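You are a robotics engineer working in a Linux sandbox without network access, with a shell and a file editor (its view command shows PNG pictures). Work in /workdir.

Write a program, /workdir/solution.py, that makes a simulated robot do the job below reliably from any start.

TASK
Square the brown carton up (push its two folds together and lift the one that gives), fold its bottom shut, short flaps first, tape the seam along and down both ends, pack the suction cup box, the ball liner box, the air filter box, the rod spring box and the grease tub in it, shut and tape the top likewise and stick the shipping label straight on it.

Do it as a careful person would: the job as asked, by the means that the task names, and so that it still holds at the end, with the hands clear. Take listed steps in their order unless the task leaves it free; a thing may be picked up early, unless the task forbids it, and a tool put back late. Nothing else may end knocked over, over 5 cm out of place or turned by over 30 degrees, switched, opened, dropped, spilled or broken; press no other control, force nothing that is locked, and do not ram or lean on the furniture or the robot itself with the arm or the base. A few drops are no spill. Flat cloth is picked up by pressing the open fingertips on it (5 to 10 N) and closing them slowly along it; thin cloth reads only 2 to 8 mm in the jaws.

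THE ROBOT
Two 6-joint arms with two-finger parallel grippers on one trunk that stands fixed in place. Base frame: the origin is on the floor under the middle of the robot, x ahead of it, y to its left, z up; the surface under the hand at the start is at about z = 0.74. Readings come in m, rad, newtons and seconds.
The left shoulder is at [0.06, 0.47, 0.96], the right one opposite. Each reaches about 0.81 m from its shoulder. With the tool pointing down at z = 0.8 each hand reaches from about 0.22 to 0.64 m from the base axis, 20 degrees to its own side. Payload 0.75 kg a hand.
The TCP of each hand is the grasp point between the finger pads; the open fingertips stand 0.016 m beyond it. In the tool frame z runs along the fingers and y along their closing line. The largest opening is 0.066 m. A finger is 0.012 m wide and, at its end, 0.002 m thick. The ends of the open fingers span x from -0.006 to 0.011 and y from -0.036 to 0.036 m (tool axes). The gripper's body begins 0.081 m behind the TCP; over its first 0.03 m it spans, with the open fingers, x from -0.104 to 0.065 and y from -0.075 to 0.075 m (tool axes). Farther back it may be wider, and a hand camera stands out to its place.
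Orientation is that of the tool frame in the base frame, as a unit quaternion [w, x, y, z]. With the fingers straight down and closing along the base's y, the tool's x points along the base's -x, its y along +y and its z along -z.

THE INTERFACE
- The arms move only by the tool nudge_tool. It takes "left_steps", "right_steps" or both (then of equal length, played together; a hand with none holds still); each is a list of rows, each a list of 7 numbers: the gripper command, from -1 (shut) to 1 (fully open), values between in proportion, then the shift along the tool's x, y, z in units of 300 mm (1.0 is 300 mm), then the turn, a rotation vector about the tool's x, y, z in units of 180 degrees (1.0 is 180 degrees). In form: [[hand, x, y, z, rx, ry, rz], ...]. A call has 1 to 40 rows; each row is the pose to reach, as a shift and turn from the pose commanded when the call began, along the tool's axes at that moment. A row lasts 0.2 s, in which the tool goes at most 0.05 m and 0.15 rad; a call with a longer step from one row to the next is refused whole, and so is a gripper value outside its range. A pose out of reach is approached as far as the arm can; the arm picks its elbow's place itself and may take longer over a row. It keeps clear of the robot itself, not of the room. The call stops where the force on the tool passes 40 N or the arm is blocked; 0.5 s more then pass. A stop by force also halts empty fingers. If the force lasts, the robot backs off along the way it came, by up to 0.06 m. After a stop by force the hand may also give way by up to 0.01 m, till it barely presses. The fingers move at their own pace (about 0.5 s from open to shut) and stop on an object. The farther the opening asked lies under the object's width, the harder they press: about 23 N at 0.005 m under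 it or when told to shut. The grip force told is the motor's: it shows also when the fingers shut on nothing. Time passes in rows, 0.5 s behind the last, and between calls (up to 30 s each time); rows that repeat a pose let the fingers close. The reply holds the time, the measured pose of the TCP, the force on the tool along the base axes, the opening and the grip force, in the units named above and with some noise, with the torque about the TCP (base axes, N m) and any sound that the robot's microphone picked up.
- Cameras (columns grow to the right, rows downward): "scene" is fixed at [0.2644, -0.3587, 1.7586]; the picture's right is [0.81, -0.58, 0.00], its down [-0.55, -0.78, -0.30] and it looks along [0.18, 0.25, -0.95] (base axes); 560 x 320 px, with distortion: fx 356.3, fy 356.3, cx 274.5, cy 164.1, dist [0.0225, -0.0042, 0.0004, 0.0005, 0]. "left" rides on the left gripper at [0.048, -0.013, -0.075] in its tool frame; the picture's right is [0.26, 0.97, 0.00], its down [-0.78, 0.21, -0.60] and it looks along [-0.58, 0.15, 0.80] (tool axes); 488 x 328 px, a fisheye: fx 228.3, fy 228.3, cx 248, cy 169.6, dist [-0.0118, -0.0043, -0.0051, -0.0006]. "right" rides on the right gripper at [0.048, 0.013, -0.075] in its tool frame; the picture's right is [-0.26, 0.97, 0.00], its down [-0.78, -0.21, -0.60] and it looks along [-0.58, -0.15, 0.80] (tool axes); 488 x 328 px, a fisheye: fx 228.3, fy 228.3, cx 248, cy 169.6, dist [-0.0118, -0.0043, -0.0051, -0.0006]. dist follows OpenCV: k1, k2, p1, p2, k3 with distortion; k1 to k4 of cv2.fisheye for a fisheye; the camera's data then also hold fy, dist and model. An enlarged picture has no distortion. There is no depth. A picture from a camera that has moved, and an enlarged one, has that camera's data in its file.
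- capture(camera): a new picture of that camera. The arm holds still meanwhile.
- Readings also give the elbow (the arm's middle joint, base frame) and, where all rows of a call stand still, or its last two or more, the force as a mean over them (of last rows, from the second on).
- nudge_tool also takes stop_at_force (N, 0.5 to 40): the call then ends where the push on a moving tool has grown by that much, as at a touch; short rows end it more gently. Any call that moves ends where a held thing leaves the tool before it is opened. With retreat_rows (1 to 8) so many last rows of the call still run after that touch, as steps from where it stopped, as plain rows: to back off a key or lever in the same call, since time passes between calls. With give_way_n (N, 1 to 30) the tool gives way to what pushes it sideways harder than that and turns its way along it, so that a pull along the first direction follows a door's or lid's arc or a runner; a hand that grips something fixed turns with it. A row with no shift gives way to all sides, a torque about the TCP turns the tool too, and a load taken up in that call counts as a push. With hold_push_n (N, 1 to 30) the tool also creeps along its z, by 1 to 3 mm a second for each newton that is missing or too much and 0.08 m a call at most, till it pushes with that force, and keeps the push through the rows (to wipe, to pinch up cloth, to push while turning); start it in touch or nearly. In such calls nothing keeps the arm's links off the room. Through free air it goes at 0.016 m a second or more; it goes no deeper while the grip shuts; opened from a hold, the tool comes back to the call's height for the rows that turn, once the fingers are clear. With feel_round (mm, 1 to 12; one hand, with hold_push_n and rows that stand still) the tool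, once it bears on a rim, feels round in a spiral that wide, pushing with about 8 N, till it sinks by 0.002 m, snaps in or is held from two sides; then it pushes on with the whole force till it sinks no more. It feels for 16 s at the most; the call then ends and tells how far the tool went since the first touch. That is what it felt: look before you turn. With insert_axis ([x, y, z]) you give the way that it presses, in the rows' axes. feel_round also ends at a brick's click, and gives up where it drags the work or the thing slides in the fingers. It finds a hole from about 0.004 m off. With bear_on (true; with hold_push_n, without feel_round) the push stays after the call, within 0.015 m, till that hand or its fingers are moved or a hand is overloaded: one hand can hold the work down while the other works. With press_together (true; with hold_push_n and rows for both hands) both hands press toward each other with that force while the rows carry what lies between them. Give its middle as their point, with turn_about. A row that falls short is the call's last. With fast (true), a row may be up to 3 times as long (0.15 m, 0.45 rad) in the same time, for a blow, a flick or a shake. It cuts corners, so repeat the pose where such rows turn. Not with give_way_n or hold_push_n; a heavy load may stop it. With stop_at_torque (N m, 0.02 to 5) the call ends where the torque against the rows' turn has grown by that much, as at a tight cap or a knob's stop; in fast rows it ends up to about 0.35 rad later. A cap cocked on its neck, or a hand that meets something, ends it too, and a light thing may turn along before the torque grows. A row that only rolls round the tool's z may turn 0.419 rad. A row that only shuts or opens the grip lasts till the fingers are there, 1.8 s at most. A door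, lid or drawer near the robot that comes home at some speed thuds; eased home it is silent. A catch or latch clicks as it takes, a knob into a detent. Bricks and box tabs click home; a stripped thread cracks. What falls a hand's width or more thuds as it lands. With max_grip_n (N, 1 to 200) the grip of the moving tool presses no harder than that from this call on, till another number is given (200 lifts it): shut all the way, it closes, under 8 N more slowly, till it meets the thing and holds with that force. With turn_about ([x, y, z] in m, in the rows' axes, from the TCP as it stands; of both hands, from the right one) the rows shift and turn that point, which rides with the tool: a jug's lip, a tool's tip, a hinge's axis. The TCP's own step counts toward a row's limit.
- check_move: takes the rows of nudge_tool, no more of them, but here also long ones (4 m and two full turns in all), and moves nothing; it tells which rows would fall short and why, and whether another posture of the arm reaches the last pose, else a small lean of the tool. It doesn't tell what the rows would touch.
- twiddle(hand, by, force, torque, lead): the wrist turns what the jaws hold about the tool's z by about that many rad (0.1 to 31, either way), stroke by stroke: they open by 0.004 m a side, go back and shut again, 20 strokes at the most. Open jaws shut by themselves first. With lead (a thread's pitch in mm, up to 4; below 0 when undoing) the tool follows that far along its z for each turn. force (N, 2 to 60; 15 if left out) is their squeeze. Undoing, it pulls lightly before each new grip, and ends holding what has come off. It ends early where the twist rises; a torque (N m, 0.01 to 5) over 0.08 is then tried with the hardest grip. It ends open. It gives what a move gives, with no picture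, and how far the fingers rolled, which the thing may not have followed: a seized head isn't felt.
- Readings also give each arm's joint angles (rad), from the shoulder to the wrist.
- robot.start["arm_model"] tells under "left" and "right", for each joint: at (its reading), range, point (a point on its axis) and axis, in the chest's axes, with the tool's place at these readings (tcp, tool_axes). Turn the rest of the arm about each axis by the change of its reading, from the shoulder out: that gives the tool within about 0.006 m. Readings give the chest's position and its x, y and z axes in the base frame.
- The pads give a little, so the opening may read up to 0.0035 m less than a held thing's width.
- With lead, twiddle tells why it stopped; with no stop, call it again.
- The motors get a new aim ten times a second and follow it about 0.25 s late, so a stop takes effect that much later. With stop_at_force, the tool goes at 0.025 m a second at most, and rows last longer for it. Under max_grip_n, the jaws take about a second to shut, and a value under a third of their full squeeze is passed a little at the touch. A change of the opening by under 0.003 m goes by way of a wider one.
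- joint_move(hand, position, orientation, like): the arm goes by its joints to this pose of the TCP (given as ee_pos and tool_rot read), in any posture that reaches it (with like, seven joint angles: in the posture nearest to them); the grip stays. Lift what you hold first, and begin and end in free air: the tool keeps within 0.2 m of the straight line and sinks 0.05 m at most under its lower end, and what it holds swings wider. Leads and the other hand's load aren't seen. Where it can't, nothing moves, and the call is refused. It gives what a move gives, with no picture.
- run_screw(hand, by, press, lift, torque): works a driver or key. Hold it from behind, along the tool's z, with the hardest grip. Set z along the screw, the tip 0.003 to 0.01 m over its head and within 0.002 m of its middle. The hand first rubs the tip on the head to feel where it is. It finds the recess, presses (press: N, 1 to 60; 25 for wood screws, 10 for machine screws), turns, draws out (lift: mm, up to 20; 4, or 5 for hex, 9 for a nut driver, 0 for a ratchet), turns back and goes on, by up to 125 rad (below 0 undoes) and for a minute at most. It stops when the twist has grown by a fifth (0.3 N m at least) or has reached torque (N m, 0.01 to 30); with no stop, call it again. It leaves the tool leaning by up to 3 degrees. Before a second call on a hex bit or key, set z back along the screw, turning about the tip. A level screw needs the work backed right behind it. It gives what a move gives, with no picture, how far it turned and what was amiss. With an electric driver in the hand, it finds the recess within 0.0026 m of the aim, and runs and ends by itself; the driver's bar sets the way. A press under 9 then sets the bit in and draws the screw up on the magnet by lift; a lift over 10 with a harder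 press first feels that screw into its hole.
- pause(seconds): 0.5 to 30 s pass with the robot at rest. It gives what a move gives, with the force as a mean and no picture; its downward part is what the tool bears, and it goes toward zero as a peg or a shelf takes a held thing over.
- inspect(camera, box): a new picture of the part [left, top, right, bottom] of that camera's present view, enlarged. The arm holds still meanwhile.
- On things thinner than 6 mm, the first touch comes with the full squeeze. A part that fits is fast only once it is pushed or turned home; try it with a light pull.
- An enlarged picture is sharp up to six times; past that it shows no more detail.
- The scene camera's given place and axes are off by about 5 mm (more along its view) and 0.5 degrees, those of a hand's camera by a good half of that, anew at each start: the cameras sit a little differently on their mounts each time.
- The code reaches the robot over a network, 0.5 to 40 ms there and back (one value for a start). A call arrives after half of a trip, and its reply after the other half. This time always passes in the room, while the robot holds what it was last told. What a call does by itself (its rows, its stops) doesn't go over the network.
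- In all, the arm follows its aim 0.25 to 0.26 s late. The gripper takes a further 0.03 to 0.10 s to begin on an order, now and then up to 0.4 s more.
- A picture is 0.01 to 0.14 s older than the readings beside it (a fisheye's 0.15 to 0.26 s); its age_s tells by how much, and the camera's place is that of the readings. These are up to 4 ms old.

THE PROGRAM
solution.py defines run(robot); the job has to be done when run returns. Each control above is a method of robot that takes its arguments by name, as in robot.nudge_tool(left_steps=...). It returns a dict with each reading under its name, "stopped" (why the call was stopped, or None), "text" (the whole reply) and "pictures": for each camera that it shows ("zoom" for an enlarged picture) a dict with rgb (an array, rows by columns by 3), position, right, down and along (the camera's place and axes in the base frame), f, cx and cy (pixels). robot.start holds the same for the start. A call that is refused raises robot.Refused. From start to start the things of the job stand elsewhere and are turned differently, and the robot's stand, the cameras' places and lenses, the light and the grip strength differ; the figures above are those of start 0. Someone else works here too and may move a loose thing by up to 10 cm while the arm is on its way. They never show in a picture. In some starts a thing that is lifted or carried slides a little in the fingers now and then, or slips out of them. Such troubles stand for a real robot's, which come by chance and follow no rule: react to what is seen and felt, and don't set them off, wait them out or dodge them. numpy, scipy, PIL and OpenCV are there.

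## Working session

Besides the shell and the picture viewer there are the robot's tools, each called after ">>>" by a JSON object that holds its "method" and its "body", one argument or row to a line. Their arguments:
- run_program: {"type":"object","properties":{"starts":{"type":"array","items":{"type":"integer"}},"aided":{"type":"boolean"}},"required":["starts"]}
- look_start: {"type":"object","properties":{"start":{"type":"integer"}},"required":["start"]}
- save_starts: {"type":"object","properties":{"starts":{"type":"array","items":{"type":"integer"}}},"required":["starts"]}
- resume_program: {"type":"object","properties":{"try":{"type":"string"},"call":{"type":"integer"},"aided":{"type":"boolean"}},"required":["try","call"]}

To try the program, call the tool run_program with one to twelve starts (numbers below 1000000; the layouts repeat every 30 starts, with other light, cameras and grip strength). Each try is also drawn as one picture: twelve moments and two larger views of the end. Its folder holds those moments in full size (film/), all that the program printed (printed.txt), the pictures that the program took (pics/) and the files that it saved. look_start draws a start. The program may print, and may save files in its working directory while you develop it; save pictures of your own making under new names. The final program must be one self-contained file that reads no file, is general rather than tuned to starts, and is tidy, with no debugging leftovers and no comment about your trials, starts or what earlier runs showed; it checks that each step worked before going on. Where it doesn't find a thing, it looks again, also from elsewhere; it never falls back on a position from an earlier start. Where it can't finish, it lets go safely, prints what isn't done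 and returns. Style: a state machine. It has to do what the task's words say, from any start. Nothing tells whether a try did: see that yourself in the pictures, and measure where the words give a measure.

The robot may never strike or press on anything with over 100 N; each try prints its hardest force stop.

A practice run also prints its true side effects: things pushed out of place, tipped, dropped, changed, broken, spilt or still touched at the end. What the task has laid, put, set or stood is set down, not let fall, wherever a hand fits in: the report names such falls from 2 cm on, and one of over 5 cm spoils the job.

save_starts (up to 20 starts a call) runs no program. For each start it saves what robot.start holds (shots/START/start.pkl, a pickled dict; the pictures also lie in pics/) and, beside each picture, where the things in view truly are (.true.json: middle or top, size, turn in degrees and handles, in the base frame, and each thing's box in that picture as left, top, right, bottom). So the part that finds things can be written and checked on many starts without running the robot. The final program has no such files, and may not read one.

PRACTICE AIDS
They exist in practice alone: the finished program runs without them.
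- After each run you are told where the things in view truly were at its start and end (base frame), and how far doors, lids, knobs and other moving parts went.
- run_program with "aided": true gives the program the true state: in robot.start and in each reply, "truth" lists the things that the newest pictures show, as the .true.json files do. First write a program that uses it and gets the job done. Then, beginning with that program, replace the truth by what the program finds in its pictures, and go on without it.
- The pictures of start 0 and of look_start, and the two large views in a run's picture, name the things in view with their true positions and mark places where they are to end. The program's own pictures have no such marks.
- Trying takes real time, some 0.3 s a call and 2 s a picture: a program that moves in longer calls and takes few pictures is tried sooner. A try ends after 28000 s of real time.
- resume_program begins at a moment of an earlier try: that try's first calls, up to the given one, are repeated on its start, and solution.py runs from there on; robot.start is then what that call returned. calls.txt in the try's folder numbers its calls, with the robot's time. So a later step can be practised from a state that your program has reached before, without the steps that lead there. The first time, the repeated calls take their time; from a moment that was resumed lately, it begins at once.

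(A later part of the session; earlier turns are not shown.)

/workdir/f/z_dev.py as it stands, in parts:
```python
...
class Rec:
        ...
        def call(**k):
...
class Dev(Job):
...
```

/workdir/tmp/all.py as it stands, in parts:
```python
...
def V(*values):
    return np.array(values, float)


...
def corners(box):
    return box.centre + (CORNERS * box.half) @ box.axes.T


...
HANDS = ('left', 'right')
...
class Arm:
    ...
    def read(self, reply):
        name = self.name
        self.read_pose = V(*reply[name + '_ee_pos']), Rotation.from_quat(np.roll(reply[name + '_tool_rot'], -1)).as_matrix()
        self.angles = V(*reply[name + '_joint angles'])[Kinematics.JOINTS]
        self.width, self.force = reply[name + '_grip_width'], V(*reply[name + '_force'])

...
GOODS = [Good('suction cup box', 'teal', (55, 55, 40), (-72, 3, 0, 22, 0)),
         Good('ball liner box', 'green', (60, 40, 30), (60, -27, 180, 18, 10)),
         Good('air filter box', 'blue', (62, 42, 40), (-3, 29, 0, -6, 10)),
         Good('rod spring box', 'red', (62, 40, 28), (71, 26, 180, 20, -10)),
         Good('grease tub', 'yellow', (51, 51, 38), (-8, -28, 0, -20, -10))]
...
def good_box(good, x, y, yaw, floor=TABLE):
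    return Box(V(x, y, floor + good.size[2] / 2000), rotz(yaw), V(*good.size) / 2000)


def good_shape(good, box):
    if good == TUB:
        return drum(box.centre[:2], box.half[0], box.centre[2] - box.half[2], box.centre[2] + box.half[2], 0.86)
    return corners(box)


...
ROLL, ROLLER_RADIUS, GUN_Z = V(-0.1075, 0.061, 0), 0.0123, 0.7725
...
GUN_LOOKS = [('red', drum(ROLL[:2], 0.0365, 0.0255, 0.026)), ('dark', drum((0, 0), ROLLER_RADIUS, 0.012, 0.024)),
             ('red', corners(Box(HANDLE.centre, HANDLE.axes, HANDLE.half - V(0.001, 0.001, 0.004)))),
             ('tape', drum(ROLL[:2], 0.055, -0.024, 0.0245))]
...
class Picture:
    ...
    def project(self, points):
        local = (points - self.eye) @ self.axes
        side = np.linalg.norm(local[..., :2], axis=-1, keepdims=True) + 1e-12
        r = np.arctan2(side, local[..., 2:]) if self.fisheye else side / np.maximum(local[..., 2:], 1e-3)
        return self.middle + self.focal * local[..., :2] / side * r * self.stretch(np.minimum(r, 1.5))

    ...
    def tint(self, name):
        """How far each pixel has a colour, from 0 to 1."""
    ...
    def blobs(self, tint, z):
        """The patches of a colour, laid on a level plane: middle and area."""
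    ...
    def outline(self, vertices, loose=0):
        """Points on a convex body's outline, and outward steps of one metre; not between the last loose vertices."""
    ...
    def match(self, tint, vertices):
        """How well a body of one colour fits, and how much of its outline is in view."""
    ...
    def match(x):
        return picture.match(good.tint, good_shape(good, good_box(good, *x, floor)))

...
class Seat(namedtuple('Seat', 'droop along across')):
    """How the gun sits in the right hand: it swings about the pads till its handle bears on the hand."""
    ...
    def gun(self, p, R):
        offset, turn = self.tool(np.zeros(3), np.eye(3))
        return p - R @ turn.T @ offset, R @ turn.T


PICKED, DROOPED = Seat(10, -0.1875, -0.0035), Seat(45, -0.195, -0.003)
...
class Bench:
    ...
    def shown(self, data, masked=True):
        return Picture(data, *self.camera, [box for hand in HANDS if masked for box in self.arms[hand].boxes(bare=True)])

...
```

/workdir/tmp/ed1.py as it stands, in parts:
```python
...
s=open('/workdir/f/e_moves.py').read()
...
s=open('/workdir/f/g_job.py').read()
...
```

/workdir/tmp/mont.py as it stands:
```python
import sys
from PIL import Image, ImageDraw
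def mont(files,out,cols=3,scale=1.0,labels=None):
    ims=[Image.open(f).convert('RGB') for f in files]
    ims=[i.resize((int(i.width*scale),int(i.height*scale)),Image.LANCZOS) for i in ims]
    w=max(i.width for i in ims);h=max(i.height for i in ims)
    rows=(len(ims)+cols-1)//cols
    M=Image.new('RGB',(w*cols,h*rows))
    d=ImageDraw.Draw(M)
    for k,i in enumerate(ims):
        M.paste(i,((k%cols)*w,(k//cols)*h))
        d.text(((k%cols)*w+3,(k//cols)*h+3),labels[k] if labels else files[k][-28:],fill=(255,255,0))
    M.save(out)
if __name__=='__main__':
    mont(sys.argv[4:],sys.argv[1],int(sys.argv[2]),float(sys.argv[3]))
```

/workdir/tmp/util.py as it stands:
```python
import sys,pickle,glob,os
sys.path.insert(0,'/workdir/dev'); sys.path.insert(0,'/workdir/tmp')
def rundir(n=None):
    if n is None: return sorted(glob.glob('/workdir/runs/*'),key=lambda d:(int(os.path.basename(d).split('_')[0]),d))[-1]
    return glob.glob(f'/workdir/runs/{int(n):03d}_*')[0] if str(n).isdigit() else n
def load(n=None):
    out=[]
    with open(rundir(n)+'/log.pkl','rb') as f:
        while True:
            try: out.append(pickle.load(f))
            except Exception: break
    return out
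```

```bash
cd /workdir; for n in 0 7 12 5 3; do echo "#### $n"; awk '/^== /{p=($3=="square_up")} p' runs/067_start$n/out.txt | cut -c1-200 | grep -v ' s [LR] ' | grep -E '\||==|>>|^[a-z]' | head -34; done
```

```text
#### 0
== 116 square_up t=140 cpu=14
  120 m L (363 -45 774) lag(-1 -1 4) F(1 -1 2) w66 | R (369 -468 771) lag(-0 1 1) F(1 0 2) w66 
  131 m L (365 -52 741) lag(1 5 2) F(-8 23 12) w66 | R (369 -455 740) lag(-0 0 1) F(4 -11 -2) w66 >> C(325 -172 823)90
  132 m L (366 -53 741) lag(2 4 2) F(-5 21 11) w66 | R (369 -452 784) lag(-0 -4 1) F(-0 -12 -3) w66 >> C(326 -163 836)89
  133 m L (366 -53 741) lag(2 3 2) F(-7 31 13) w66 | R (370 -452 786) lag(1 -3 3) F(0 -18 -0) w66 
  134 m L (366 -53 741) lag(2 3 2) F(2 24 16) w66 | R (371 -452 787) lag(1 -3 4) F(3 -24 0) w66 
  135 m L (366 -53 742) lag(2 3 3) F(-2 34 15) w66 | R (371 -451 788) lag(1 -3 4) F(1 -27 0) w66 
  136 m L (361 -45 744) lag(-2 -1 -1) F(4 -8 -4) w66 | R (368 -467 745) lag(-1 1 -0) F(-1 1 0) w66 >> C(324 -173 823)89
square_up: the fold did not give
== 147 square_up t=184 cpu=16
  151 m L (368 -38 773) lag(-0 -1 3) F(1 -0 1) w66 | R (366 -463 769) lag(-0 -0 -1) F(1 0 1) w66 
  162 m L (370 -46 741) lag(1 4 2) F(-8 24 11) w66 | R (365 -450 739) lag(-2 -0 0) F(2 -11 -1) w66 >> C(327 -166 823)88
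  163 m L (370 -47 741) lag(2 3 2) F(0 14 12) w66 | R (367 -447 784) lag(0 -4 -0) F(1 -12 -4) w66 >> C(328 -157 836)88
  164 m L (370 -47 741) lag(2 3 2) F(0 22 13) w66 | R (368 -446 786) lag(2 -3 2) F(1 -18 -1) w66 
  165 m L (370 -47 741) lag(2 3 3) F(3 22 13) w66 | R (369 -446 787) lag(2 -3 3) F(2 -22 -1) w66 
  166 m L (370 -47 742) lag(1 3 3) F(-4 36 14) w66 | R (368 -445 787) lag(2 -2 3) F(-1 -28 0) w66 
  167 m L (368 -38 743) lag(-1 -1 -2) F(5 -8 -3) w66 | R (362 -460 743) lag(-3 3 -2) F(-2 1 -2) w66 >> C(327 -167 823)88
square_up: the fold did not give
  172 m R (365 -469 845) lag(-1 1 0) F(0 -0 -3) w66 >> TEAL(385 362 750)-91/0
#### 7
== 139 square_up t=163 cpu=20
  142 m L (410 25 774) lag(-1 -2 4) F(1 0 2) w66 | R (362 -396 771) lag(-1 -1 1) F(2 0 3) w66 
  153 m L (411 16 741) lag(1 1 2) F(-5 15 7) w66 | R (363 -381 741) lag(-1 1 0) F(-5 -9 3) w66 
  154 m L (411 15 741) lag(2 0 2) F(1 11 9) w66 | R (364 -379 786) lag(-1 -4 -0) F(-2 -12 -4) w66 >> C(358 -93 838)83
  155 m L (411 14 742) lag(2 -0 2) F(5 13 12) w66 | R (364 -379 786) lag(-0 -4 0) F(-2 -19 -0) w66 
  156 m L (411 14 742) lag(2 -1 3) F(7 16 12) w66 | R (364 -378 786) lag(-0 -3 0) F(-3 -24 0) w66 
  157 m L (411 14 742) lag(2 -1 3) F(4 24 12) w66 | R (364 -379 787) lag(-0 -3 1) F(-3 -27 -0) w66 
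  158 m L (409 27 742) lag(-1 -0 -3) F(6 -7 -3) w66 | R (361 -394 744) lag(-2 1 -1) F(4 0 -3) w66 >> C(355 -102 823)83
square_up: the fold did not give
  163 m R (361 -401 844) lag(-0 1 -0) F(-1 1 -4) w66 >> TEAL(435 412 750)-91/0
== 169 square_up t=206 cpu=22
  172 m L (407 29 773) lag(1 -0 3) F(0 -0 2) w66 | R (361 -395 769) lag(-1 -1 -1) F(-2 -0 1) w66 
  183 m L (406 17 741) lag(1 1 2) F(-3 15 8) w66 | R (363 -380 741) lag(-1 1 1) F(-4 -10 4) w66 
  184 m L (406 16 741) lag(1 0 2) F(-4 15 8) w66 | R (363 -378 785) lag(-1 -4 -1) F(-2 -14 -3) w66 >> C(355 -93 837)83
  185 m L (406 16 742) lag(1 -0 3) F(-3 22 9) w66 | R (364 -378 786) lag(0 -4 0) F(-0 -18 -1) w66 
  186 m L (407 15 742) lag(2 -1 3) F(5 18 12) w66 | R (364 -378 786) lag(0 -4 1) F(0 -23 -2) w66 
  187 m L (407 17 743) lag(0 0 -0) F(-5 6 1) w66 | R (365 -378 786) lag(0 -0 0) F(0 2 1) w66 >> C(354 -103 826)83
square_up: stopped in row 6 (left hand): the arm was blocked (hand on something outside); the commanded pose is now the measured one
  188 m L (409 13 748) lag(3 -3 5) F(0 1 -3) w66 >> C(354 -104 823)84
  192 m R (365 -383 890) lag(1 1 4) F(0 1 -2) w66 >> TEAL(435 412 750)-91/0
#### 12
== 161 square_up t=195 cpu=17
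  165 m L (383 -32 773) lag(-1 -1 3) F(1 -1 2) w66 | R (375 -457 771) lag(0 -1 1) F(1 0 2) w66 
  176 m L (383 -42 741) lag(-1 2 2) F(-6 19 10) w66 | R (373 -441 741) lag(-2 2 1) F(1 -8 1) w66 >> C(336 -161 824)89
  177 m L (383 -43 741) lag(-0 1 2) F(-6 20 10) w66 | R (373 -438 786) lag(-1 -1 -0) F(-0 -10 -3) w66 >> C(337 -152 836)89
  178 m L (384 -43 741) lag(-0 1 2) F(-1 19 12) w66 | R (374 -438 787) lag(-1 -1 1) F(-1 -17 -1) w66 
  179 m L (384 -43 741) lag(-0 1 2) F(-6 28 12) w66 | R (374 -438 787) lag(-1 -1 1) F(-1 -22 -1) w66 
  180 m L (384 -43 741) lag(0 0 2) F(-5 33 12) w66 | R (375 -437 788) lag(0 -1 2) F(-3 -28 0) w66 
  181 m L (383 -31 742) lag(-1 0 -3) F(6 -6 -3) w66 | R (370 -454 743) lag(-4 2 -2) F(-3 2 2) w66 >> C(335 -163 823)88
square_up: the fold did not give
== 193 square_up t=242 cpu=19
  197 m L (381 -31 772) lag(-1 -0 2) F(-1 1 2) w66 | R (372 -455 769) lag(-1 0 -1) F(1 0 2) w66 
  208 m L (384 -41 741) lag(2 2 2) F(-6 19 10) w66 | R (372 -440 741) lag(-1 2 0) F(3 -8 -3) w66 >> C(335 -160 824)88
  209 m L (385 -43 741) lag(2 0 2) F(-3 15 8) w66 | R (374 -434 788) lag(1 2 2) F(1 -8 -2) w66 >> C(335 -163 824)89 lw20
  210 m L (385 -44 741) lag(3 -0 2) F(4 13 11) w66 | R (375 -433 789) lag(2 2 3) F(2 -15 1) w66 
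  211 m L (388 -155 762) lag(9 9 -3) F(-4 15 4) w66 | R (379 -362 896) lag(4 9 13) F(-3 -0 21) w66 >> C(337 -281 836)88 lw110
  212 m L (381 -23 842) lag(-1 1 -3) F(4 -4 -4) w66 | R (376 -321 865) lag(1 1 2) F(-1 -2 5) w66 >> C(333 -291 823)88 lw129
  213 m R (382 -305 854) lag(6 -12 20) F(-10 -13 31) w66 >> C(338 -288 823)89 lw135
  214 m R (375 -385 893) lag(0 1 2) F(5 3 0) w66 >> C(333 -290 823)88 lw102
  215 m R (374 -405 941) lag(-0 -0 0) F(-1 0 -3) w66 >> lw85
#### 5
== 110 square_up t=133 cpu=16
  114 m L (357 -20 774) lag(-0 -3 4) F(1 -2 2) w66 | R (391 -441 771) lag(0 0 1) F(2 0 2) w66 
  124 m L (360 -29 741) lag(2 1 2) F(-5 18 10) w66 | R (389 -427 746) lag(-1 1 0) F(3 -10 -2) w66 >> C(327 -152 824)94
  125 m L (360 -30 741) lag(2 1 2) F(-0 11 10) w66 | R (389 -424 790) lag(-1 -3 -0) F(0 -11 -4) w66 >> C(326 -142 836)94
  126 m L (360 -30 741) lag(2 0 2) F(-2 19 11) w66 | R (388 -419 792) lag(-1 2 1) F(2 -14 -0) w66 >> C(327 -152 823)94 lw19
  127 m L (383 -139 763) lag(15 11 -2) F(-3 16 4) w66 | R (393 -354 902) lag(8 2 19) F(-2 -4 25) w65 >> C(350 -269 837)95 lw112
  128 m L (357 -11 843) lag(1 -1 -2) F(4 -5 -4) w66 | R (381 -311 863) lag(0 -2 0) F(-3 -5 1) w66 >> C(342 -284 823)95 lw134
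  129 m R (390 -294 863) lag(-0 0 0) F(1 2 4) w66 >> C(350 -269 823)96
square_up: stopped in row 9 (right hand): the force on the tool passed its limit at 40 N (the readings are from after the stop); the commanded pose is now the measured one
  135 m R (389 -272 961) lag(0 1 5) F(0 -1 -3) w66 >> C(350 -264 823)96 lw92
#### 3
== 170 square_up t=218 cpu=22
  174 m L (359 35 773) lag(0 -2 3) F(1 -1 2) w66 | R (396 -387 770) lag(-0 -0 -0) F(1 0 3) w66 
  185 m L (361 27 742) lag(1 3 2) F(-5 16 10) w66 | R (392 -372 741) lag(-3 2 1) F(-3 -10 3) w66 >> C(327 -95 824)95
  186 m L (363 25 743) lag(3 1 3) F(-5 16 10) w66 | R (394 -370 784) lag(-1 -3 -1) F(1 -13 -2) w66 >> C(328 -88 836)95
  187 m L (364 24 743) lag(4 1 3) F(0 16 10) w66 | R (395 -370 785) lag(1 -3 0) F(2 -16 -1) w66 
  188 m L (364 24 743) lag(4 1 3) F(-4 26 14) w66 | R (395 -370 786) lag(1 -3 1) F(4 -23 -0) w66 
  189 m L (364 23 743) lag(4 -1 3) F(-1 26 13) w66 | R (395 -367 787) lag(1 0 2) F(2 -25 3) w66 >> C(330 -100 824)95 lw19
  190 m L (382 -85 759) lag(11 11 -5) F(-3 14 4) w66 | R (391 -291 899) lag(2 12 16) F(-2 0 21) w65 >> C(344 -212 833)94 lw108
  191 m L (357 43 844) lag(-1 -0 -1) F(2 -4 -4) w66 | R (385 -253 866) lag(0 2 3) F(-3 -4 3) w66 >> C(342 -225 823)95 lw128
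  192 m R (388 -233 854) lag(7 -8 19) F(-8 -12 26) w66 >> C(346 -220 823)95 lw135
  193 m R (391 -316 892) lag(1 1 2) F(4 3 1) w66 >> C(342 -224 823)95 lw102
  194 m R (390 -336 939) lag(-1 1 -2) F(-1 0 -2) w66 >> lw84
```

```bash
cd /workdir; for n in 3 12; do echo "#### $n"; sed -n '/stand_up t/,$p' runs/067_start$n/out.txt | cut -c1-200 | grep -v ' s [LR] [^>]*$' | head -16; done; for n in 18 10 5; do echo "#### $n"; sed -n '/make_room t/,$p' runs/067_start$n/out.txt | cut -c1-200 | grep -E 'SEE|==|^[a-z]' | tail -12; done; ls runs/067_start9/pics | grep png | tail -12 | tr '\n' ' '
```

```text
#### 3
== 194 stand_up t=260 cpu=23
  196 SEE opened carton (379 -112) yaw -85.1 angle 88 ERR (3 -10) -0.1 true lw83 lb-0 lt-0 bb0 rb-0 bw97 rw83 fb0 ft0 q 0.41 cpu 1.8
  198 s L (379 -78 903) lag(1 2 1) F(-2 4 3) w66 >> C(438 -225 823)95 rb-0
  200 s R (407 -389 949) lag(-1 1 -0) F(0 1 3) w66 >> C(433 -226 823)5 rt-0
  202 m L (381 -88 822) lag(2 1 1) F(-2 5 3) w66 | R (401 -379 822) lag(-1 -1 0) F(1 -2 3) w0 
  203 m L (388 -120 823) lag(7 4 1) F(-2 9 3) w66 | R (401 -349 820) lag(2 -5 -1) F(4 -3 -4) w0 >> C(449 -232 849)10 lw63
  204 m L (386 -8 889) lag(1 -0 3) F(-4 3 2) w66 | R (435 -228 887) lag(2 -5 2) F(-6 -3 2) w0 >> C(384 -82 922)124 ft5 lw52
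  205 m L (389 -7 877) lag(3 1 6) F(-3 5 5) w65 | R (441 -229 880) lag(8 -6 10) F(1 -6 10) w0 >> C(389 -79 923)125 bb7 lw50 rb-3
  206 m L (377 24 869) lag(-1 -2 -2) F(6 -2 -4) w66 | R (439 -257 871) lag(-0 -0 0) F(-6 -1 0) w0 >> C(341 -121 870)133 bb1 ft3 lw62 rb2
  207 m L (376 42 951) lag(1 1 0) F(5 -3 -2) w66 | R (442 -271 949) lag(-1 1 -1) F(-0 -0 -3) w0 >> C(342 -122 823)129 lw72
== 207 fold_short t=284 cpu=25
  209 SEE carton (366 -154) yaw 127 skew 2 flaps [  0.   0. -48.   8.] ERR (24 -32) -1.9 true lt1 rb1 bb1 bw108 lw72 bt0 rt0 lb-0 q 0.23 cpu 4.9
  217 m L (289 -36 980) lag(-3 -3 2) F(-0 0 2) w0 | R (463 -257 980) lag(0 -1 2) F(1 2 3) w0 
  218 m L (335 -81 873) lag(4 1 2) F(6 -9 0) w0 | R (423 -207 871) lag(-1 2 0) F(1 1 2) w0 >> C(310 -75 823)127 lw51
  219 m L (339 -88 946) lag(2 1 -4) F(4 -9 1) w0 | R (417 -200 948) lag(-1 1 -2) F(0 2 -3) w0 
  220 m L (324 -70 1022) lag(2 0 -3) F(1 -0 -3) w0 | R (431 -218 1023) lag(-1 2 -3) F(0 1 -3) w0 
#### 12
== 215 stand_up t=283 cpu=20
  217 SEE opened carton (383 -170) yaw -92.3 angle 84 ERR (1 3) -0.3 true lw84 lb-0 lt-0 bw96 bb0 rw84 rb0 bt0 q 0.71 cpu 2.3
  221 s R (378 -455 942) lag(1 0 -0) F(1 1 2) w66 >> rb0 rt0
  223 m L (386 -153 822) lag(1 -0 1) F(-1 5 3) w66 | R (373 -442 823) lag(0 1 2) F(1 -1 3) w0 
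  224 m L (398 -180 824) lag(15 8 3) F(-5 17 5) w66 | R (378 -423 822) lag(4 -15 1) F(2 -12 -3) w0 >> C(347 -301 823)89 lw90
  225 m L (389 -3 885) lag(4 5 -1) F(-0 5 2) w66 | R (439 -235 883) lag(6 -13 -2) F(-4 -6 -0) w0 >> C(426 -103 926)111 lw76
  226 m L (388 -4 870) lag(2 4 -0) F(-1 3 2) w66 | R (435 -225 872) lag(3 -3 2) F(1 -2 3) w0 >> C(436 -82 917)120 lw66
  227 m L (377 25 869) lag(-1 -1 -2) F(4 -4 -3) w66 | R (438 -256 870) lag(-1 1 -0) F(-5 -1 1) w0 
  228 m L (377 42 948) lag(1 1 -2) F(5 -2 -2) w66 | R (441 -271 950) lag(-2 1 -1) F(0 1 -3) w0 
== 228 fold_short t=310 cpu=23
  229 SEE carton (436 -93) yaw 118 skew -6 flaps [0. 0. 5. 5.] ERR (1 -11) -2.3 true lb-0 rb0 lw66 rw66 fb1 lt-0 bb0 rt0 q 0.32 cpu 1.1
  235 m L (389 41 979) lag(2 1 1) F(0 1 3) w0 | R (513 -211 981) lag(1 -0 3) F(1 -0 2) w0 >> rb2
  236 m L (416 -21 890) lag(7 -3 19) F(4 -4 6) w0 | R (494 -134 908) lag(3 18 37) F(0 4 27) w0 >> C(389 -12 916)160 lw23
  237 m L (411 -27 946) lag(-1 -1 -4) F(4 -7 0) w0 | R (487 -146 947) lag(1 -1 -2) F(1 -0 -4) w0 >> C(389 -48 916)172 lw36
  238 m L (402 -7 1024) lag(-1 -2 -2) F(-0 -0 -2) w0 | R (493 -166 1023) lag(-2 1 -3) F(1 0 -3) w0 >> C(411 -80 916)166 lw53
  240 s L (331 359 1035) lag(1 -1 1) F(4 -2 1) w0 >> TEAL(386 360 791)-90/0
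#### 18
== 81 make_room t=87 cpu=10
make_room: the ball liner box is not to be seen
== 90 make_room t=96 cpu=10
make_room: the ball liner box is not to be seen
== 98 end t=102 cpu=11
#### 10
== 91 make_room t=98 cpu=9
  92 SEE goods teal(376 156)E(5 4) green(365 230)E(2 -0) blue(463 201)E(3 -0) red(449 108)E(3 2) yellow(549 120)E(3 2)
  93 SEE tape gun (595 -443 772) yaw 5.4 ERR (5 5) 0.4 tilt 0 q 0.00 cpu 0.2
  94 SEE flat carton (440 8) yaw -93.2 angle 2 ERR~ -0.2 true bb0 bw178 bt0 q 0.65 cpu 0.2
make_room: there is no way to move the ball liner box
== 96 make_room t=101 cpu=11
  99 SEE ball liner box (365 230 755) yaw 8 ERR (2 -0 0) 0 tilt 0 q 0.00 cpu 0.1
  99 SEE goods teal(375 154)E(4 2) green(365 230)E(2 -0) blue(463 201)E(3 0) red(449 108)E(3 2) yellow(548 120)E(2 2)
  100 SEE tape gun (595 -443 772) yaw 5.4 ERR (5 5) 0.4 tilt 0 q 0.00 cpu 0.2
  101 SEE flat carton (441 7) yaw -93.2 angle 2 ERR~ -0.2 true bb0 bw178 bt0 q 0.65 cpu 0.2
make_room: there is no way to move the ball liner box
== 101 end t=101 cpu=12
#### 5
square_up: stopped in row 9 (right hand): the force on the tool passed its limit at 40 N (the readings are from after the stop); the commanded pose is now the measured one
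== 136 make_room t=178 cpu=17
  137 SEE goods green(284 157)E(-5 -3) blue(500 54)E(-5 -0) red(488 175)E(-6 -0) teal(400 124)E(-5 -2) yellow(616 -251)E(-4 2)
  139 SEE tape gun (521 -469 772) yaw 9.2 q 0.00 cpu 0.3
  142 SEE flat carton (534 -128) yaw -85.4 angle 2 ERR (149 14) -1.4 true bb0 lb-0 bw88 lw92 fb0 q 0.33 cpu 1.5
make_room: there is no place to open the carton
== 144 make_room t=189 cpu=21
  145 SEE goods green(284 157)E(-5 -3) blue(499 54)E(-6 0) red(488 175)E(-6 -0) teal(400 124)E(-5 -2) yellow(616 -251)E(-4 2)
  147 SEE tape gun (522 -469 772) yaw 9.1 q 0.00 cpu 0.3
  148 SEE flat carton (542 -129) yaw -87.0 angle 2 ERR (153 13) -3.0 true bb0 bw88 rb-0 lb-0 rw92 q 0.33 cpu 0.2
make_room: there is no place to open the carton
== 149 end t=196 cpu=25
193_zoom.png 194_zoom.png 204_zoom.png 234_zoom.png 242_zoom.png 246_right.png 259_zoom.png 263_zoom.png 279_zoom.png 309_zoom.png 321_zoom.png 322_zoom.png 
```

```bash
cd /workdir/tmp; cat > tr.py <<'EOF'
"""tr.py RUNDIR call... : carton truth at calls"""
import sys
from util import *
L=load(glob.glob('/workdir/runs/'+sys.argv[1])[0])
for n in map(int,sys.argv[2:]):
    r=L[n][2]; print('--',n,L[n][0])
    for t in sorted(r['truth'],key=lambda t:t['name']):
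        if t['name'].startswith('brown') and 'flap' not in t['name']: print('  ',t['name'][6:],{k:v for k,v in t.items() if k in('centre','top','yaw','tilt','pivot','axis','now')})
EOF
python3 tr.py 067_start3 202 203 204; python3 tr.py 067_start12 223 224 225 226
```

```text
-- 202 nudge_tool
   carton {'centre': [0.386, -0.22, 0.742], 'yaw': -85.0, 'tilt': 0}
   carton back wall {'centre': [0.388, -0.239, 0.904], 'axis': [-1.0, -0.09, 0.0], 'pivot': [0.397, -0.353, 0.902], 'now': 96.7}
   carton left wall {'centre': [0.377, -0.113, 0.823], 'axis': [-1.0, -0.09, 0.0], 'pivot': [0.378, -0.124, 0.903], 'now': 83.3}
   carton right wall {'centre': [0.397, -0.346, 0.823], 'axis': [-1.0, -0.09, 0.0], 'pivot': [0.396, -0.335, 0.743], 'now': 83.3}
-- 203 nudge_tool
   carton {'centre': [0.4, -0.223, 0.77], 'yaw': -80.0, 'tilt': 14}
   carton back wall {'centre': [0.406, -0.257, 0.929], 'axis': [-0.99, -0.17, 0.0], 'pivot': [0.425, -0.367, 0.956], 'now': 117.2}
   carton left wall {'centre': [0.384, -0.128, 0.822], 'axis': [-0.99, -0.17, 0.0], 'pivot': [0.387, -0.148, 0.899], 'now': 62.8}
   carton right wall {'centre': [0.422, -0.352, 0.878], 'axis': [-0.99, -0.17, 0.0], 'pivot': [0.419, -0.332, 0.8], 'now': 62.8}
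-- 204 nudge_tool
   carton {'centre': [0.359, -0.099, 0.834], 'yaw': -56.0, 'tilt': 48}
   carton back wall {'centre': [0.494, -0.126, 0.921], 'axis': [-0.55, -0.38, 0.74], 'pivot': [0.558, -0.222, 0.919], 'now': 128.0}
   carton inside {'top': [0.384, -0.082, 0.922], 'yaw': -56.0}
   carton left wall {'centre': [0.361, -0.016, 0.878], 'axis': [-0.55, -0.38, 0.74], 'pivot': [0.428, -0.032, 0.92], 'now': 52.0}
   carton right wall {'centre': [0.492, -0.209, 0.876], 'axis': [-0.55, -0.38, 0.74], 'pivot': [0.425, -0.194, 0.835], 'now': 52.0}
-- 223 nudge_tool
   carton {'centre': [0.377, -0.291, 0.742], 'yaw': -92.0, 'tilt': 0}
   carton back wall {'centre': [0.377, -0.308, 0.905], 'axis': [-1.0, 0.04, 0.0], 'pivot': [0.372, -0.423, 0.903], 'now': 96.0}
   carton inside {'top': [0.333, -0.29, 0.823], 'yaw': -92.0}
   carton left wall {'centre': [0.382, -0.183, 0.823], 'axis': [-1.0, 0.04, 0.0], 'pivot': [0.381, -0.193, 0.903], 'now': 84.0}
   carton right wall {'centre': [0.372, -0.416, 0.823], 'axis': [-1.0, 0.04, 0.0], 'pivot': [0.373, -0.406, 0.743], 'now': 84.0}
-- 224 nudge_tool
   carton {'centre': [0.391, -0.302, 0.742], 'yaw': -91.0, 'tilt': 0}
   carton back wall {'centre': [0.391, -0.302, 0.905], 'axis': [-1.0, 0.02, 0.0], 'pivot': [0.389, -0.417, 0.903], 'now': 89.9}
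   carton inside {'top': [0.347, -0.301, 0.823], 'yaw': -91.0}
   carton left wall {'centre': [0.394, -0.185, 0.824], 'axis': [-1.0, 0.02, 0.0], 'pivot': [0.394, -0.187, 0.904], 'now': 90.1}
   carton right wall {'centre': [0.389, -0.419, 0.824], 'axis': [-1.0, 0.02, 0.0], 'pivot': [0.389, -0.417, 0.743], 'now': 90.1}
-- 225 nudge_tool
   carton {'centre': [0.349, -0.128, 0.88], 'yaw': -69.0, 'tilt': 89}
   carton back wall {'centre': [0.512, -0.108, 0.88], 'axis': [0.01, -0.08, 1.0], 'pivot': [0.551, -0.216, 0.871], 'now': 104.4}
   carton inside {'top': [0.426, -0.103, 0.926], 'yaw': -69.0}
   carton left wall {'centre': [0.39, -0.009, 0.89], 'axis': [0.01, -0.08, 1.0], 'pivot': [0.47, -0.002, 0.89], 'now': 75.6}
   carton right wall {'centre': [0.472, -0.227, 0.871], 'axis': [0.01, -0.08, 1.0], 'pivot': [0.392, -0.234, 0.871], 'now': 75.6}
-- 226 nudge_tool
   carton {'centre': [0.365, -0.123, 0.872], 'yaw': -60.0, 'tilt': 90}
   carton back wall {'centre': [0.527, -0.105, 0.872], 'axis': [0.0, -0.01, 1.0], 'pivot': [0.583, -0.205, 0.871], 'now': 114.1}
   carton inside {'top': [0.436, -0.082, 0.917], 'yaw': -60.0}
   carton left wall {'centre': [0.389, -0.012, 0.873], 'axis': [0.0, -0.01, 1.0], 'pivot': [0.468, -0.006, 0.873], 'now': 65.9}
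   carton right wall {'centre': [0.504, -0.215, 0.871], 'axis': [0.0, -0.01, 1.0], 'pivot': [0.424, -0.221, 0.871], 'now': 65.9}
```

```bash
cd /workdir; ls runs/067_start18/pics | grep png | tail -7 | tr '\n' ' '; python3 tmp/mont.py tmp/a.png 2 1.3 runs/067_start9/pics/259_zoom.png runs/067_start9/pics/263_zoom.png $(ls runs/067_start18/pics/*zoom.png | tail -5 | head -2)
```

```text
099_zoom.png 103_zoom.png 108_zoom.png 109_zoom.png 110_zoom.png 113_zoom.png 117_zoom.png 
```

View /workdir/tmp/a.png

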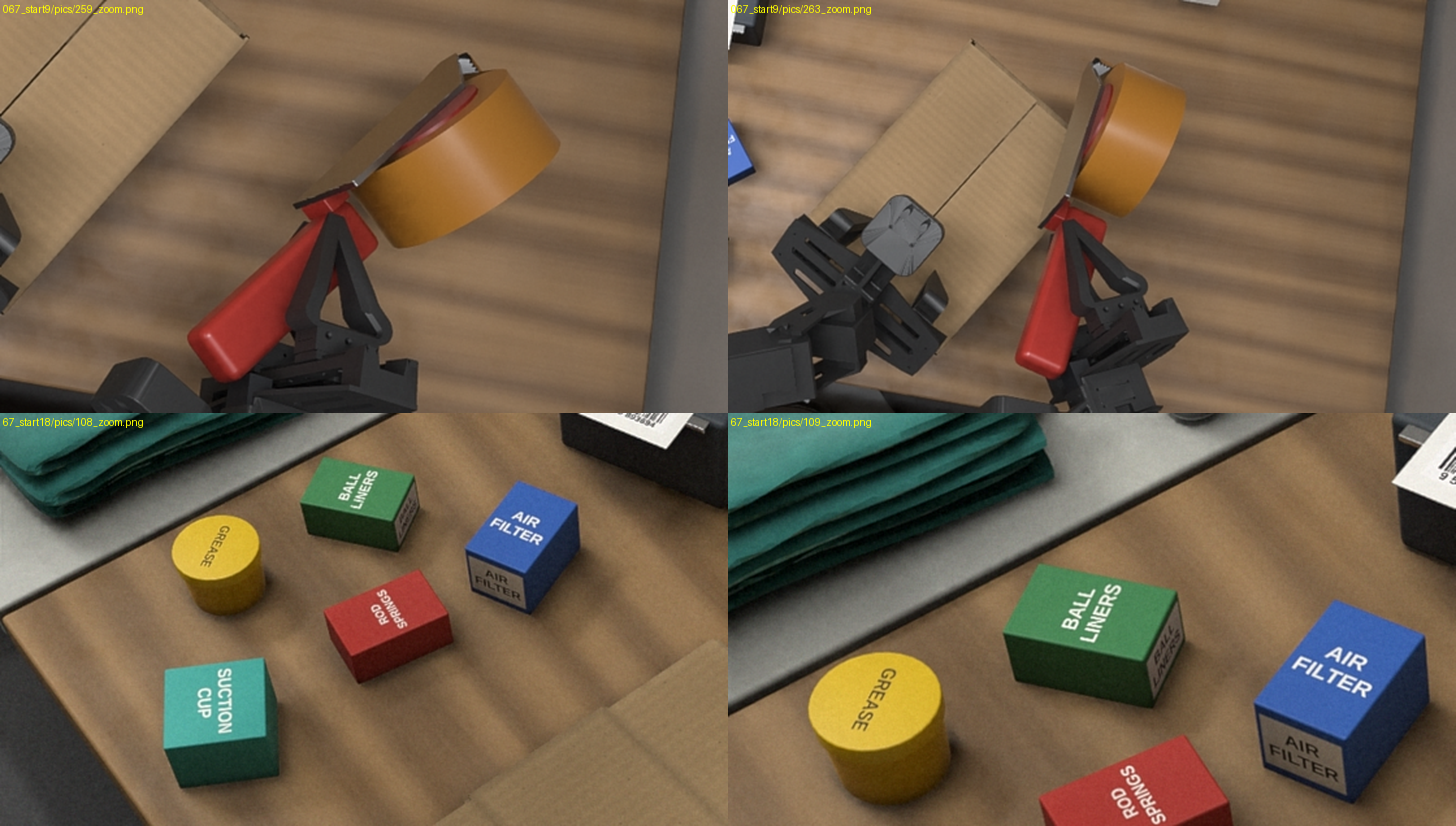

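```bash
cd /workdir/tmp; cat lib.py; cat > off.py <<'EOF'
"""offline: J,L=restore('067_start9', call) gives a Dev job with the readings of that call"""
import sys,os,glob,pickle,zlib
os.environ['OMP_NUM_THREADS']=os.environ['OPENBLAS_NUM_THREADS']='1'
src=''.join(open(f).read() for f in sorted(glob.glob('/workdir/f/[a-z]_*.py')))
exec(compile(src,'all','exec'),globals())
from util import load
_logs={}
class Stub:
    start=None; truth={}; n=0; now={}
def restore(run,call):
    d=glob.glob(f'/workdir/runs/{run}')[0]
    if d not in _logs: _logs[d]=load(d)
    L=_logs[d]; n=max(k for k in (int(os.path.basename(f)[3:-4]) for f in glob.glob(d+'/ck_*.bin')) if k<=call)
    ck=pickle.loads(zlib.decompress(open(f'{d}/ck_{n}.bin','rb').read()))
    J=Dev(Stub(),ck); J.state=ck['state']; base=ck['n']-(n if os.path.exists(d+'/ck_0.bin') else 0)
    first=min(int(os.path.basename(f)[3:-4]) for f in glob.glob(d+'/ck_*.bin')); L=[None]*first+L
    for k in range(call,max(first-1,call-30),-1):
        if 'left_ee_pos' in L[k][2]:
            for h in HANDS: J.arms[h].read(L[k][2]); J.arms[h].aim=J.arms[h].angles+J.arms[h].offsets
            break
    return J,L
def zoom(J,L,call,masked=True): return J.shown(L[call][2]['pictures']['zoom'],masked)
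def truth(L,call): return {t['name']:t for t in L[call][2].get('truth') or []}
def draw(P,*pointsets,scale=1.5):
    im=cv2.resize(P.data['rgb'][...,::-1].copy(),None,fx=scale,fy=scale)
    for pts,c in zip(pointsets,[(255,0,255),(255,255,0),(0,255,0),(0,255,255)]*3):
        uv=pts if pts.shape[1]==2 else P.project(pts)
        for u in uv*scale: cv2.circle(im,tuple(int(round(a)) for a in u),1,c,-1)
    return im
EOF
cat > t1.py <<'EOF'
from off import *
ims=[]
for call in (221,225):
    J,L=restore('067_start9',call); P=zoom(J,L,call); tool=J.arms.right.pose
    print(truth(L,call).get('red tape gun'))
    for droop in range(35,60,3):
        p,R=Seat(droop,*DROOPED[1:]).gun(*tool); print(droop,[np.round(P.match(t,p+s@R.T),2) for t,s in GUN_LOOKS], p+R@(ROLL-V(0.0345,0.0077,0)))
    p,R=DROOPED.gun(*tool); ims.append(draw(P,*[P.outline(p+s@R.T)[0] for t,s in GUN_LOOKS],scale=1)); ims.append(cv2.cvtColor((P.tint('tape')*255*(0.4+0.6*P.free)).astype(np.uint8),cv2.COLOR_GRAY2BGR))
J,L=restore('067_start18',82); P=zoom(J,L,82); print(P.blobs('green',0.76)); t=truth(L,82)['ball liner box']; print(t)
for mid,a in P.blobs('green',0.76):
    print([np.round(P.match('green',good_shape(GOODS[1],good_box(GOODS[1],*mid,y))),2) for y in range(0,180,20)])
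ims.append(draw(P,corners(good_box(GOODS[1],*t['centre'][:2],t['yaw']+90)),scale=1)); ims.append(cv2.cvtColor((P.tint('green')*255*(0.4+0.6*P.free)).astype(np.uint8),cv2.COLOR_GRAY2BGR))
ims=[cv2.resize(i,(560,320)) for i in ims]
cv2.imwrite('a.png',np.vstack([np.hstack(ims[i:i+2]) for i in (0,2,4)]))
EOF
python3 t1.py
```

```text
import sys,glob,time,pickle; sys.path.insert(0,'/workdir/tmp')
from util import load,rundir
exec(compile(''.join(open(f).read() for f in sorted(glob.glob('/workdir/f/[a-y]_*.py'))),'/workdir/tmp/all.py','exec'))
open('/workdir/tmp/all.py','w').write(''.join(open(f).read() for f in sorted(glob.glob('/workdir/f/[a-y]_*.py'))))
np.set_printoptions(precision=3,suppress=True,linewidth=200)
class Stub:
    def __init__(s,st): s.start=st
def draw(pic,P,col=(0,255,0),im=None):
    im=pic.data['rgb'][...,::-1].copy() if im is None else im
    for u,v in (pic.project(P) if P.shape[1]==3 else P): cv2.circle(im,(int(round(u)),int(round(v))),1,col,-1)
    return im
def mont(ims,cols=3,size=(560,320)):
    ims=[cv2.resize(i,size) for i in ims]
    while len(ims)%cols: ims.append(ims[0]*0)
    cv2.imwrite('/workdir/tmp/a.png',np.vstack([np.hstack(ims[i:i+cols]) for i in range(0,len(ims),cols)]))
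{'name': 'red tape gun', 'centre': [0.371, -0.35, 0.993], 'size': [0.307, 0.125, 0.058], 'yaw': -43.0, 'tilt': 93, 'foot_top_z': [0.877, 1.109], 'handles': [[0.303, -0.286, 1.012]]}
35 [array([0., 1.], dtype=float32), array([0.01, 1.  ], dtype=float32), array([0.  , 0.47], dtype=float32), array([0.09, 0.87], dtype=float32)] [ 0.358 -0.356  0.994]
38 [array([0., 1.], dtype=float32), array([-0.,  1.], dtype=float32), array([0.02, 0.46], dtype=float32), array([0.12, 0.9 ], dtype=float32)] [ 0.361 -0.355  0.994]
41 [array([0., 1.], dtype=float32), array([0., 1.], dtype=float32), array([0.03, 0.46], dtype=float32), array([0.14, 0.91], dtype=float32)] [ 0.363 -0.353  0.994]
44 [array([0., 1.], dtype=float32), array([0., 1.], dtype=float32), array([0.03, 0.41], dtype=float32), array([0.16, 0.93], dtype=float32)] [ 0.365 -0.352  0.994]
47 [array([0., 1.], dtype=float32), array([0., 1.], dtype=float32), array([0.04, 0.33], dtype=float32), array([0.23, 0.93], dtype=float32)] [ 0.367 -0.35   0.994]
50 [array([0., 1.], dtype=float32), array([0., 1.], dtype=float32), array([0.05, 0.28], dtype=float32), array([0.11, 0.94], dtype=float32)] [ 0.369 -0.348  0.994]
53 [array([0., 1.], dtype=float32), array([-0.,  1.], dtype=float32), array([0.1 , 0.24], dtype=float32), array([0.06, 0.94], dtype=float32)] [ 0.371 -0.346  0.994]
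56 [array([0., 1.], dtype=float32), array([0.04, 1.  ], dtype=float32), array([0.1 , 0.21], dtype=float32), array([0.05, 0.94], dtype=float32)] [ 0.373 -0.344  0.994]
59 [array([0., 1.], dtype=float32), array([0.1, 1. ], dtype=float32), array([0.07, 0.19], dtype=float32), array([0.05, 0.95], dtype=float32)] [ 0.375 -0.342  0.994]
{'name': 'red tape gun', 'centre': [0.415, -0.237, 1.059], 'size': [0.307, 0.125, 0.058], 'yaw': -13.0, 'tilt': 93, 'foot_top_z': [0.942, 1.176], 'handles': [[0.324, -0.215, 1.078]]}
35 [array([0., 1.], dtype=float32), array([-0.,  1.], dtype=float32), array([0.02, 0.51], dtype=float32), array([0.11, 0.91], dtype=float32)] [ 0.407 -0.247  1.06 ]
38 [array([0., 1.], dtype=float32), array([0., 1.], dtype=float32), array([0.03, 0.51], dtype=float32), array([0.15, 0.93], dtype=float32)] [ 0.408 -0.245  1.059]
41 [array([0., 1.], dtype=float32), array([0., 1.], dtype=float32), array([0.06, 0.51], dtype=float32), array([0.15, 0.94], dtype=float32)] [ 0.41  -0.243  1.059]
44 [array([0., 1.], dtype=float32), array([0., 1.], dtype=float32), array([0.08, 0.47], dtype=float32), array([0.15, 0.95], dtype=float32)] [ 0.411 -0.24   1.059]
47 [array([0., 1.], dtype=float32), array([0., 1.], dtype=float32), array([0.1 , 0.41], dtype=float32), array([0.24, 0.95], dtype=float32)] [ 0.412 -0.237  1.059]
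50 [array([0., 1.], dtype=float32), array([0., 1.], dtype=float32), array([0.12, 0.34], dtype=float32), array([0.17, 0.96], dtype=float32)] [ 0.413 -0.235  1.059]
53 [array([0., 1.], dtype=float32), array([0., 1.], dtype=float32), array([0.2 , 0.31], dtype=float32), array([0.07, 0.96], dtype=float32)] [ 0.414 -0.232  1.059]
56 [array([0., 1.], dtype=float32), array([-0.06,  1.  ], dtype=float32), array([0.15, 0.27], dtype=float32), array([0.07, 0.96], dtype=float32)] [ 0.414 -0.229  1.059]
59 [array([0., 1.], dtype=float32), array([0.05, 1.  ], dtype=float32), array([0.1 , 0.24], dtype=float32), array([0.06, 0.96], dtype=float32)] [ 0.415 -0.227  1.059]
[(array([0.333, 0.104]), 0.0029888043839882594), (array([0.483, 0.22 ]), 0.0028728034261898136), (array([0.373, 0.317]), 0.0010669743380448782), (array([0.418, 0.319]), 0.00023908790467958897), (array([0.451, 0.314]), 3.794636884238571e-05), (array([0.465, 0.312]), 3.429820866929367e-05)]
{'name': 'ball liner box', 'centre': [0.482, 0.217, 0.755], 'size': [0.04, 0.06, 0.03], 'yaw': 37.0, 'tilt': 0, 'foot_top_z': [0.74, 0.77]}
[array([0.07, 1.  ], dtype=float32), array([0.1 , 0.99], dtype=float32), array([0.09, 1.  ], dtype=float32), array([0.05, 1.  ], dtype=float32), array([0.02, 0.99], dtype=float32), array([0.02, 1.  ], dtype=float32), array([0.04, 1.  ], dtype=float32), array([0.1, 1. ], dtype=float32), array([0.05, 1.  ], dtype=float32)]
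[array([0.13, 1.  ], dtype=float32), array([0.16, 1.  ], dtype=float32), array([0.12, 1.  ], dtype=float32), array([0.11, 1.  ], dtype=float32), array([0.11, 1.  ], dtype=float32), array([0.16, 1.  ], dtype=float32), array([0.13, 1.  ], dtype=float32), array([0.14, 1.  ], dtype=float32), array([0.15, 1.  ], dtype=float32)]
[array([0., 1.], dtype=float32), array([0.03, 1.  ], dtype=float32), array([0.02, 1.  ], dtype=float32), array([0.04, 1.  ], dtype=float32), array([0.01, 1.  ], dtype=float32), array([0.03, 1.  ], dtype=float32), array([0.06, 1.  ], dtype=float32), array([0.05, 1.  ], dtype=float32), array([-0.,  1.], dtype=float32)]
[array([0.01, 0.82], dtype=float32), array([0.01, 0.79], dtype=float32), array([0.03, 0.75], dtype=float32), array([0.02, 0.73], dtype=float32), array([0.01, 0.74], dtype=float32), array([0.04, 0.8 ], dtype=float32), array([0.05, 0.82], dtype=float32), array([0.01, 0.72], dtype=float32), array([0.01, 0.81], dtype=float32)]
[array([0.01, 0.63], dtype=float32), array([0.02, 0.64], dtype=float32), array([0.01, 0.63], dtype=float32), array([0.02, 0.62], dtype=float32), array([0.01, 0.62], dtype=float32), array([0.01, 0.63], dtype=float32), array([0.02, 0.62], dtype=float32), array([0.02, 0.61], dtype=float32), array([-0.  ,  0.61], dtype=float32)]
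[array([0.  , 0.57], dtype=float32), array([0.  , 0.59], dtype=float32), array([-0.  ,  0.58], dtype=float32), array([0.  , 0.57], dtype=float32), array([0.  , 0.58], dtype=float32), array([0.01, 0.57], dtype=float32), array([0.01, 0.57], dtype=float32), array([0.  , 0.57], dtype=float32), array([0.  , 0.57], dtype=float32)]
```

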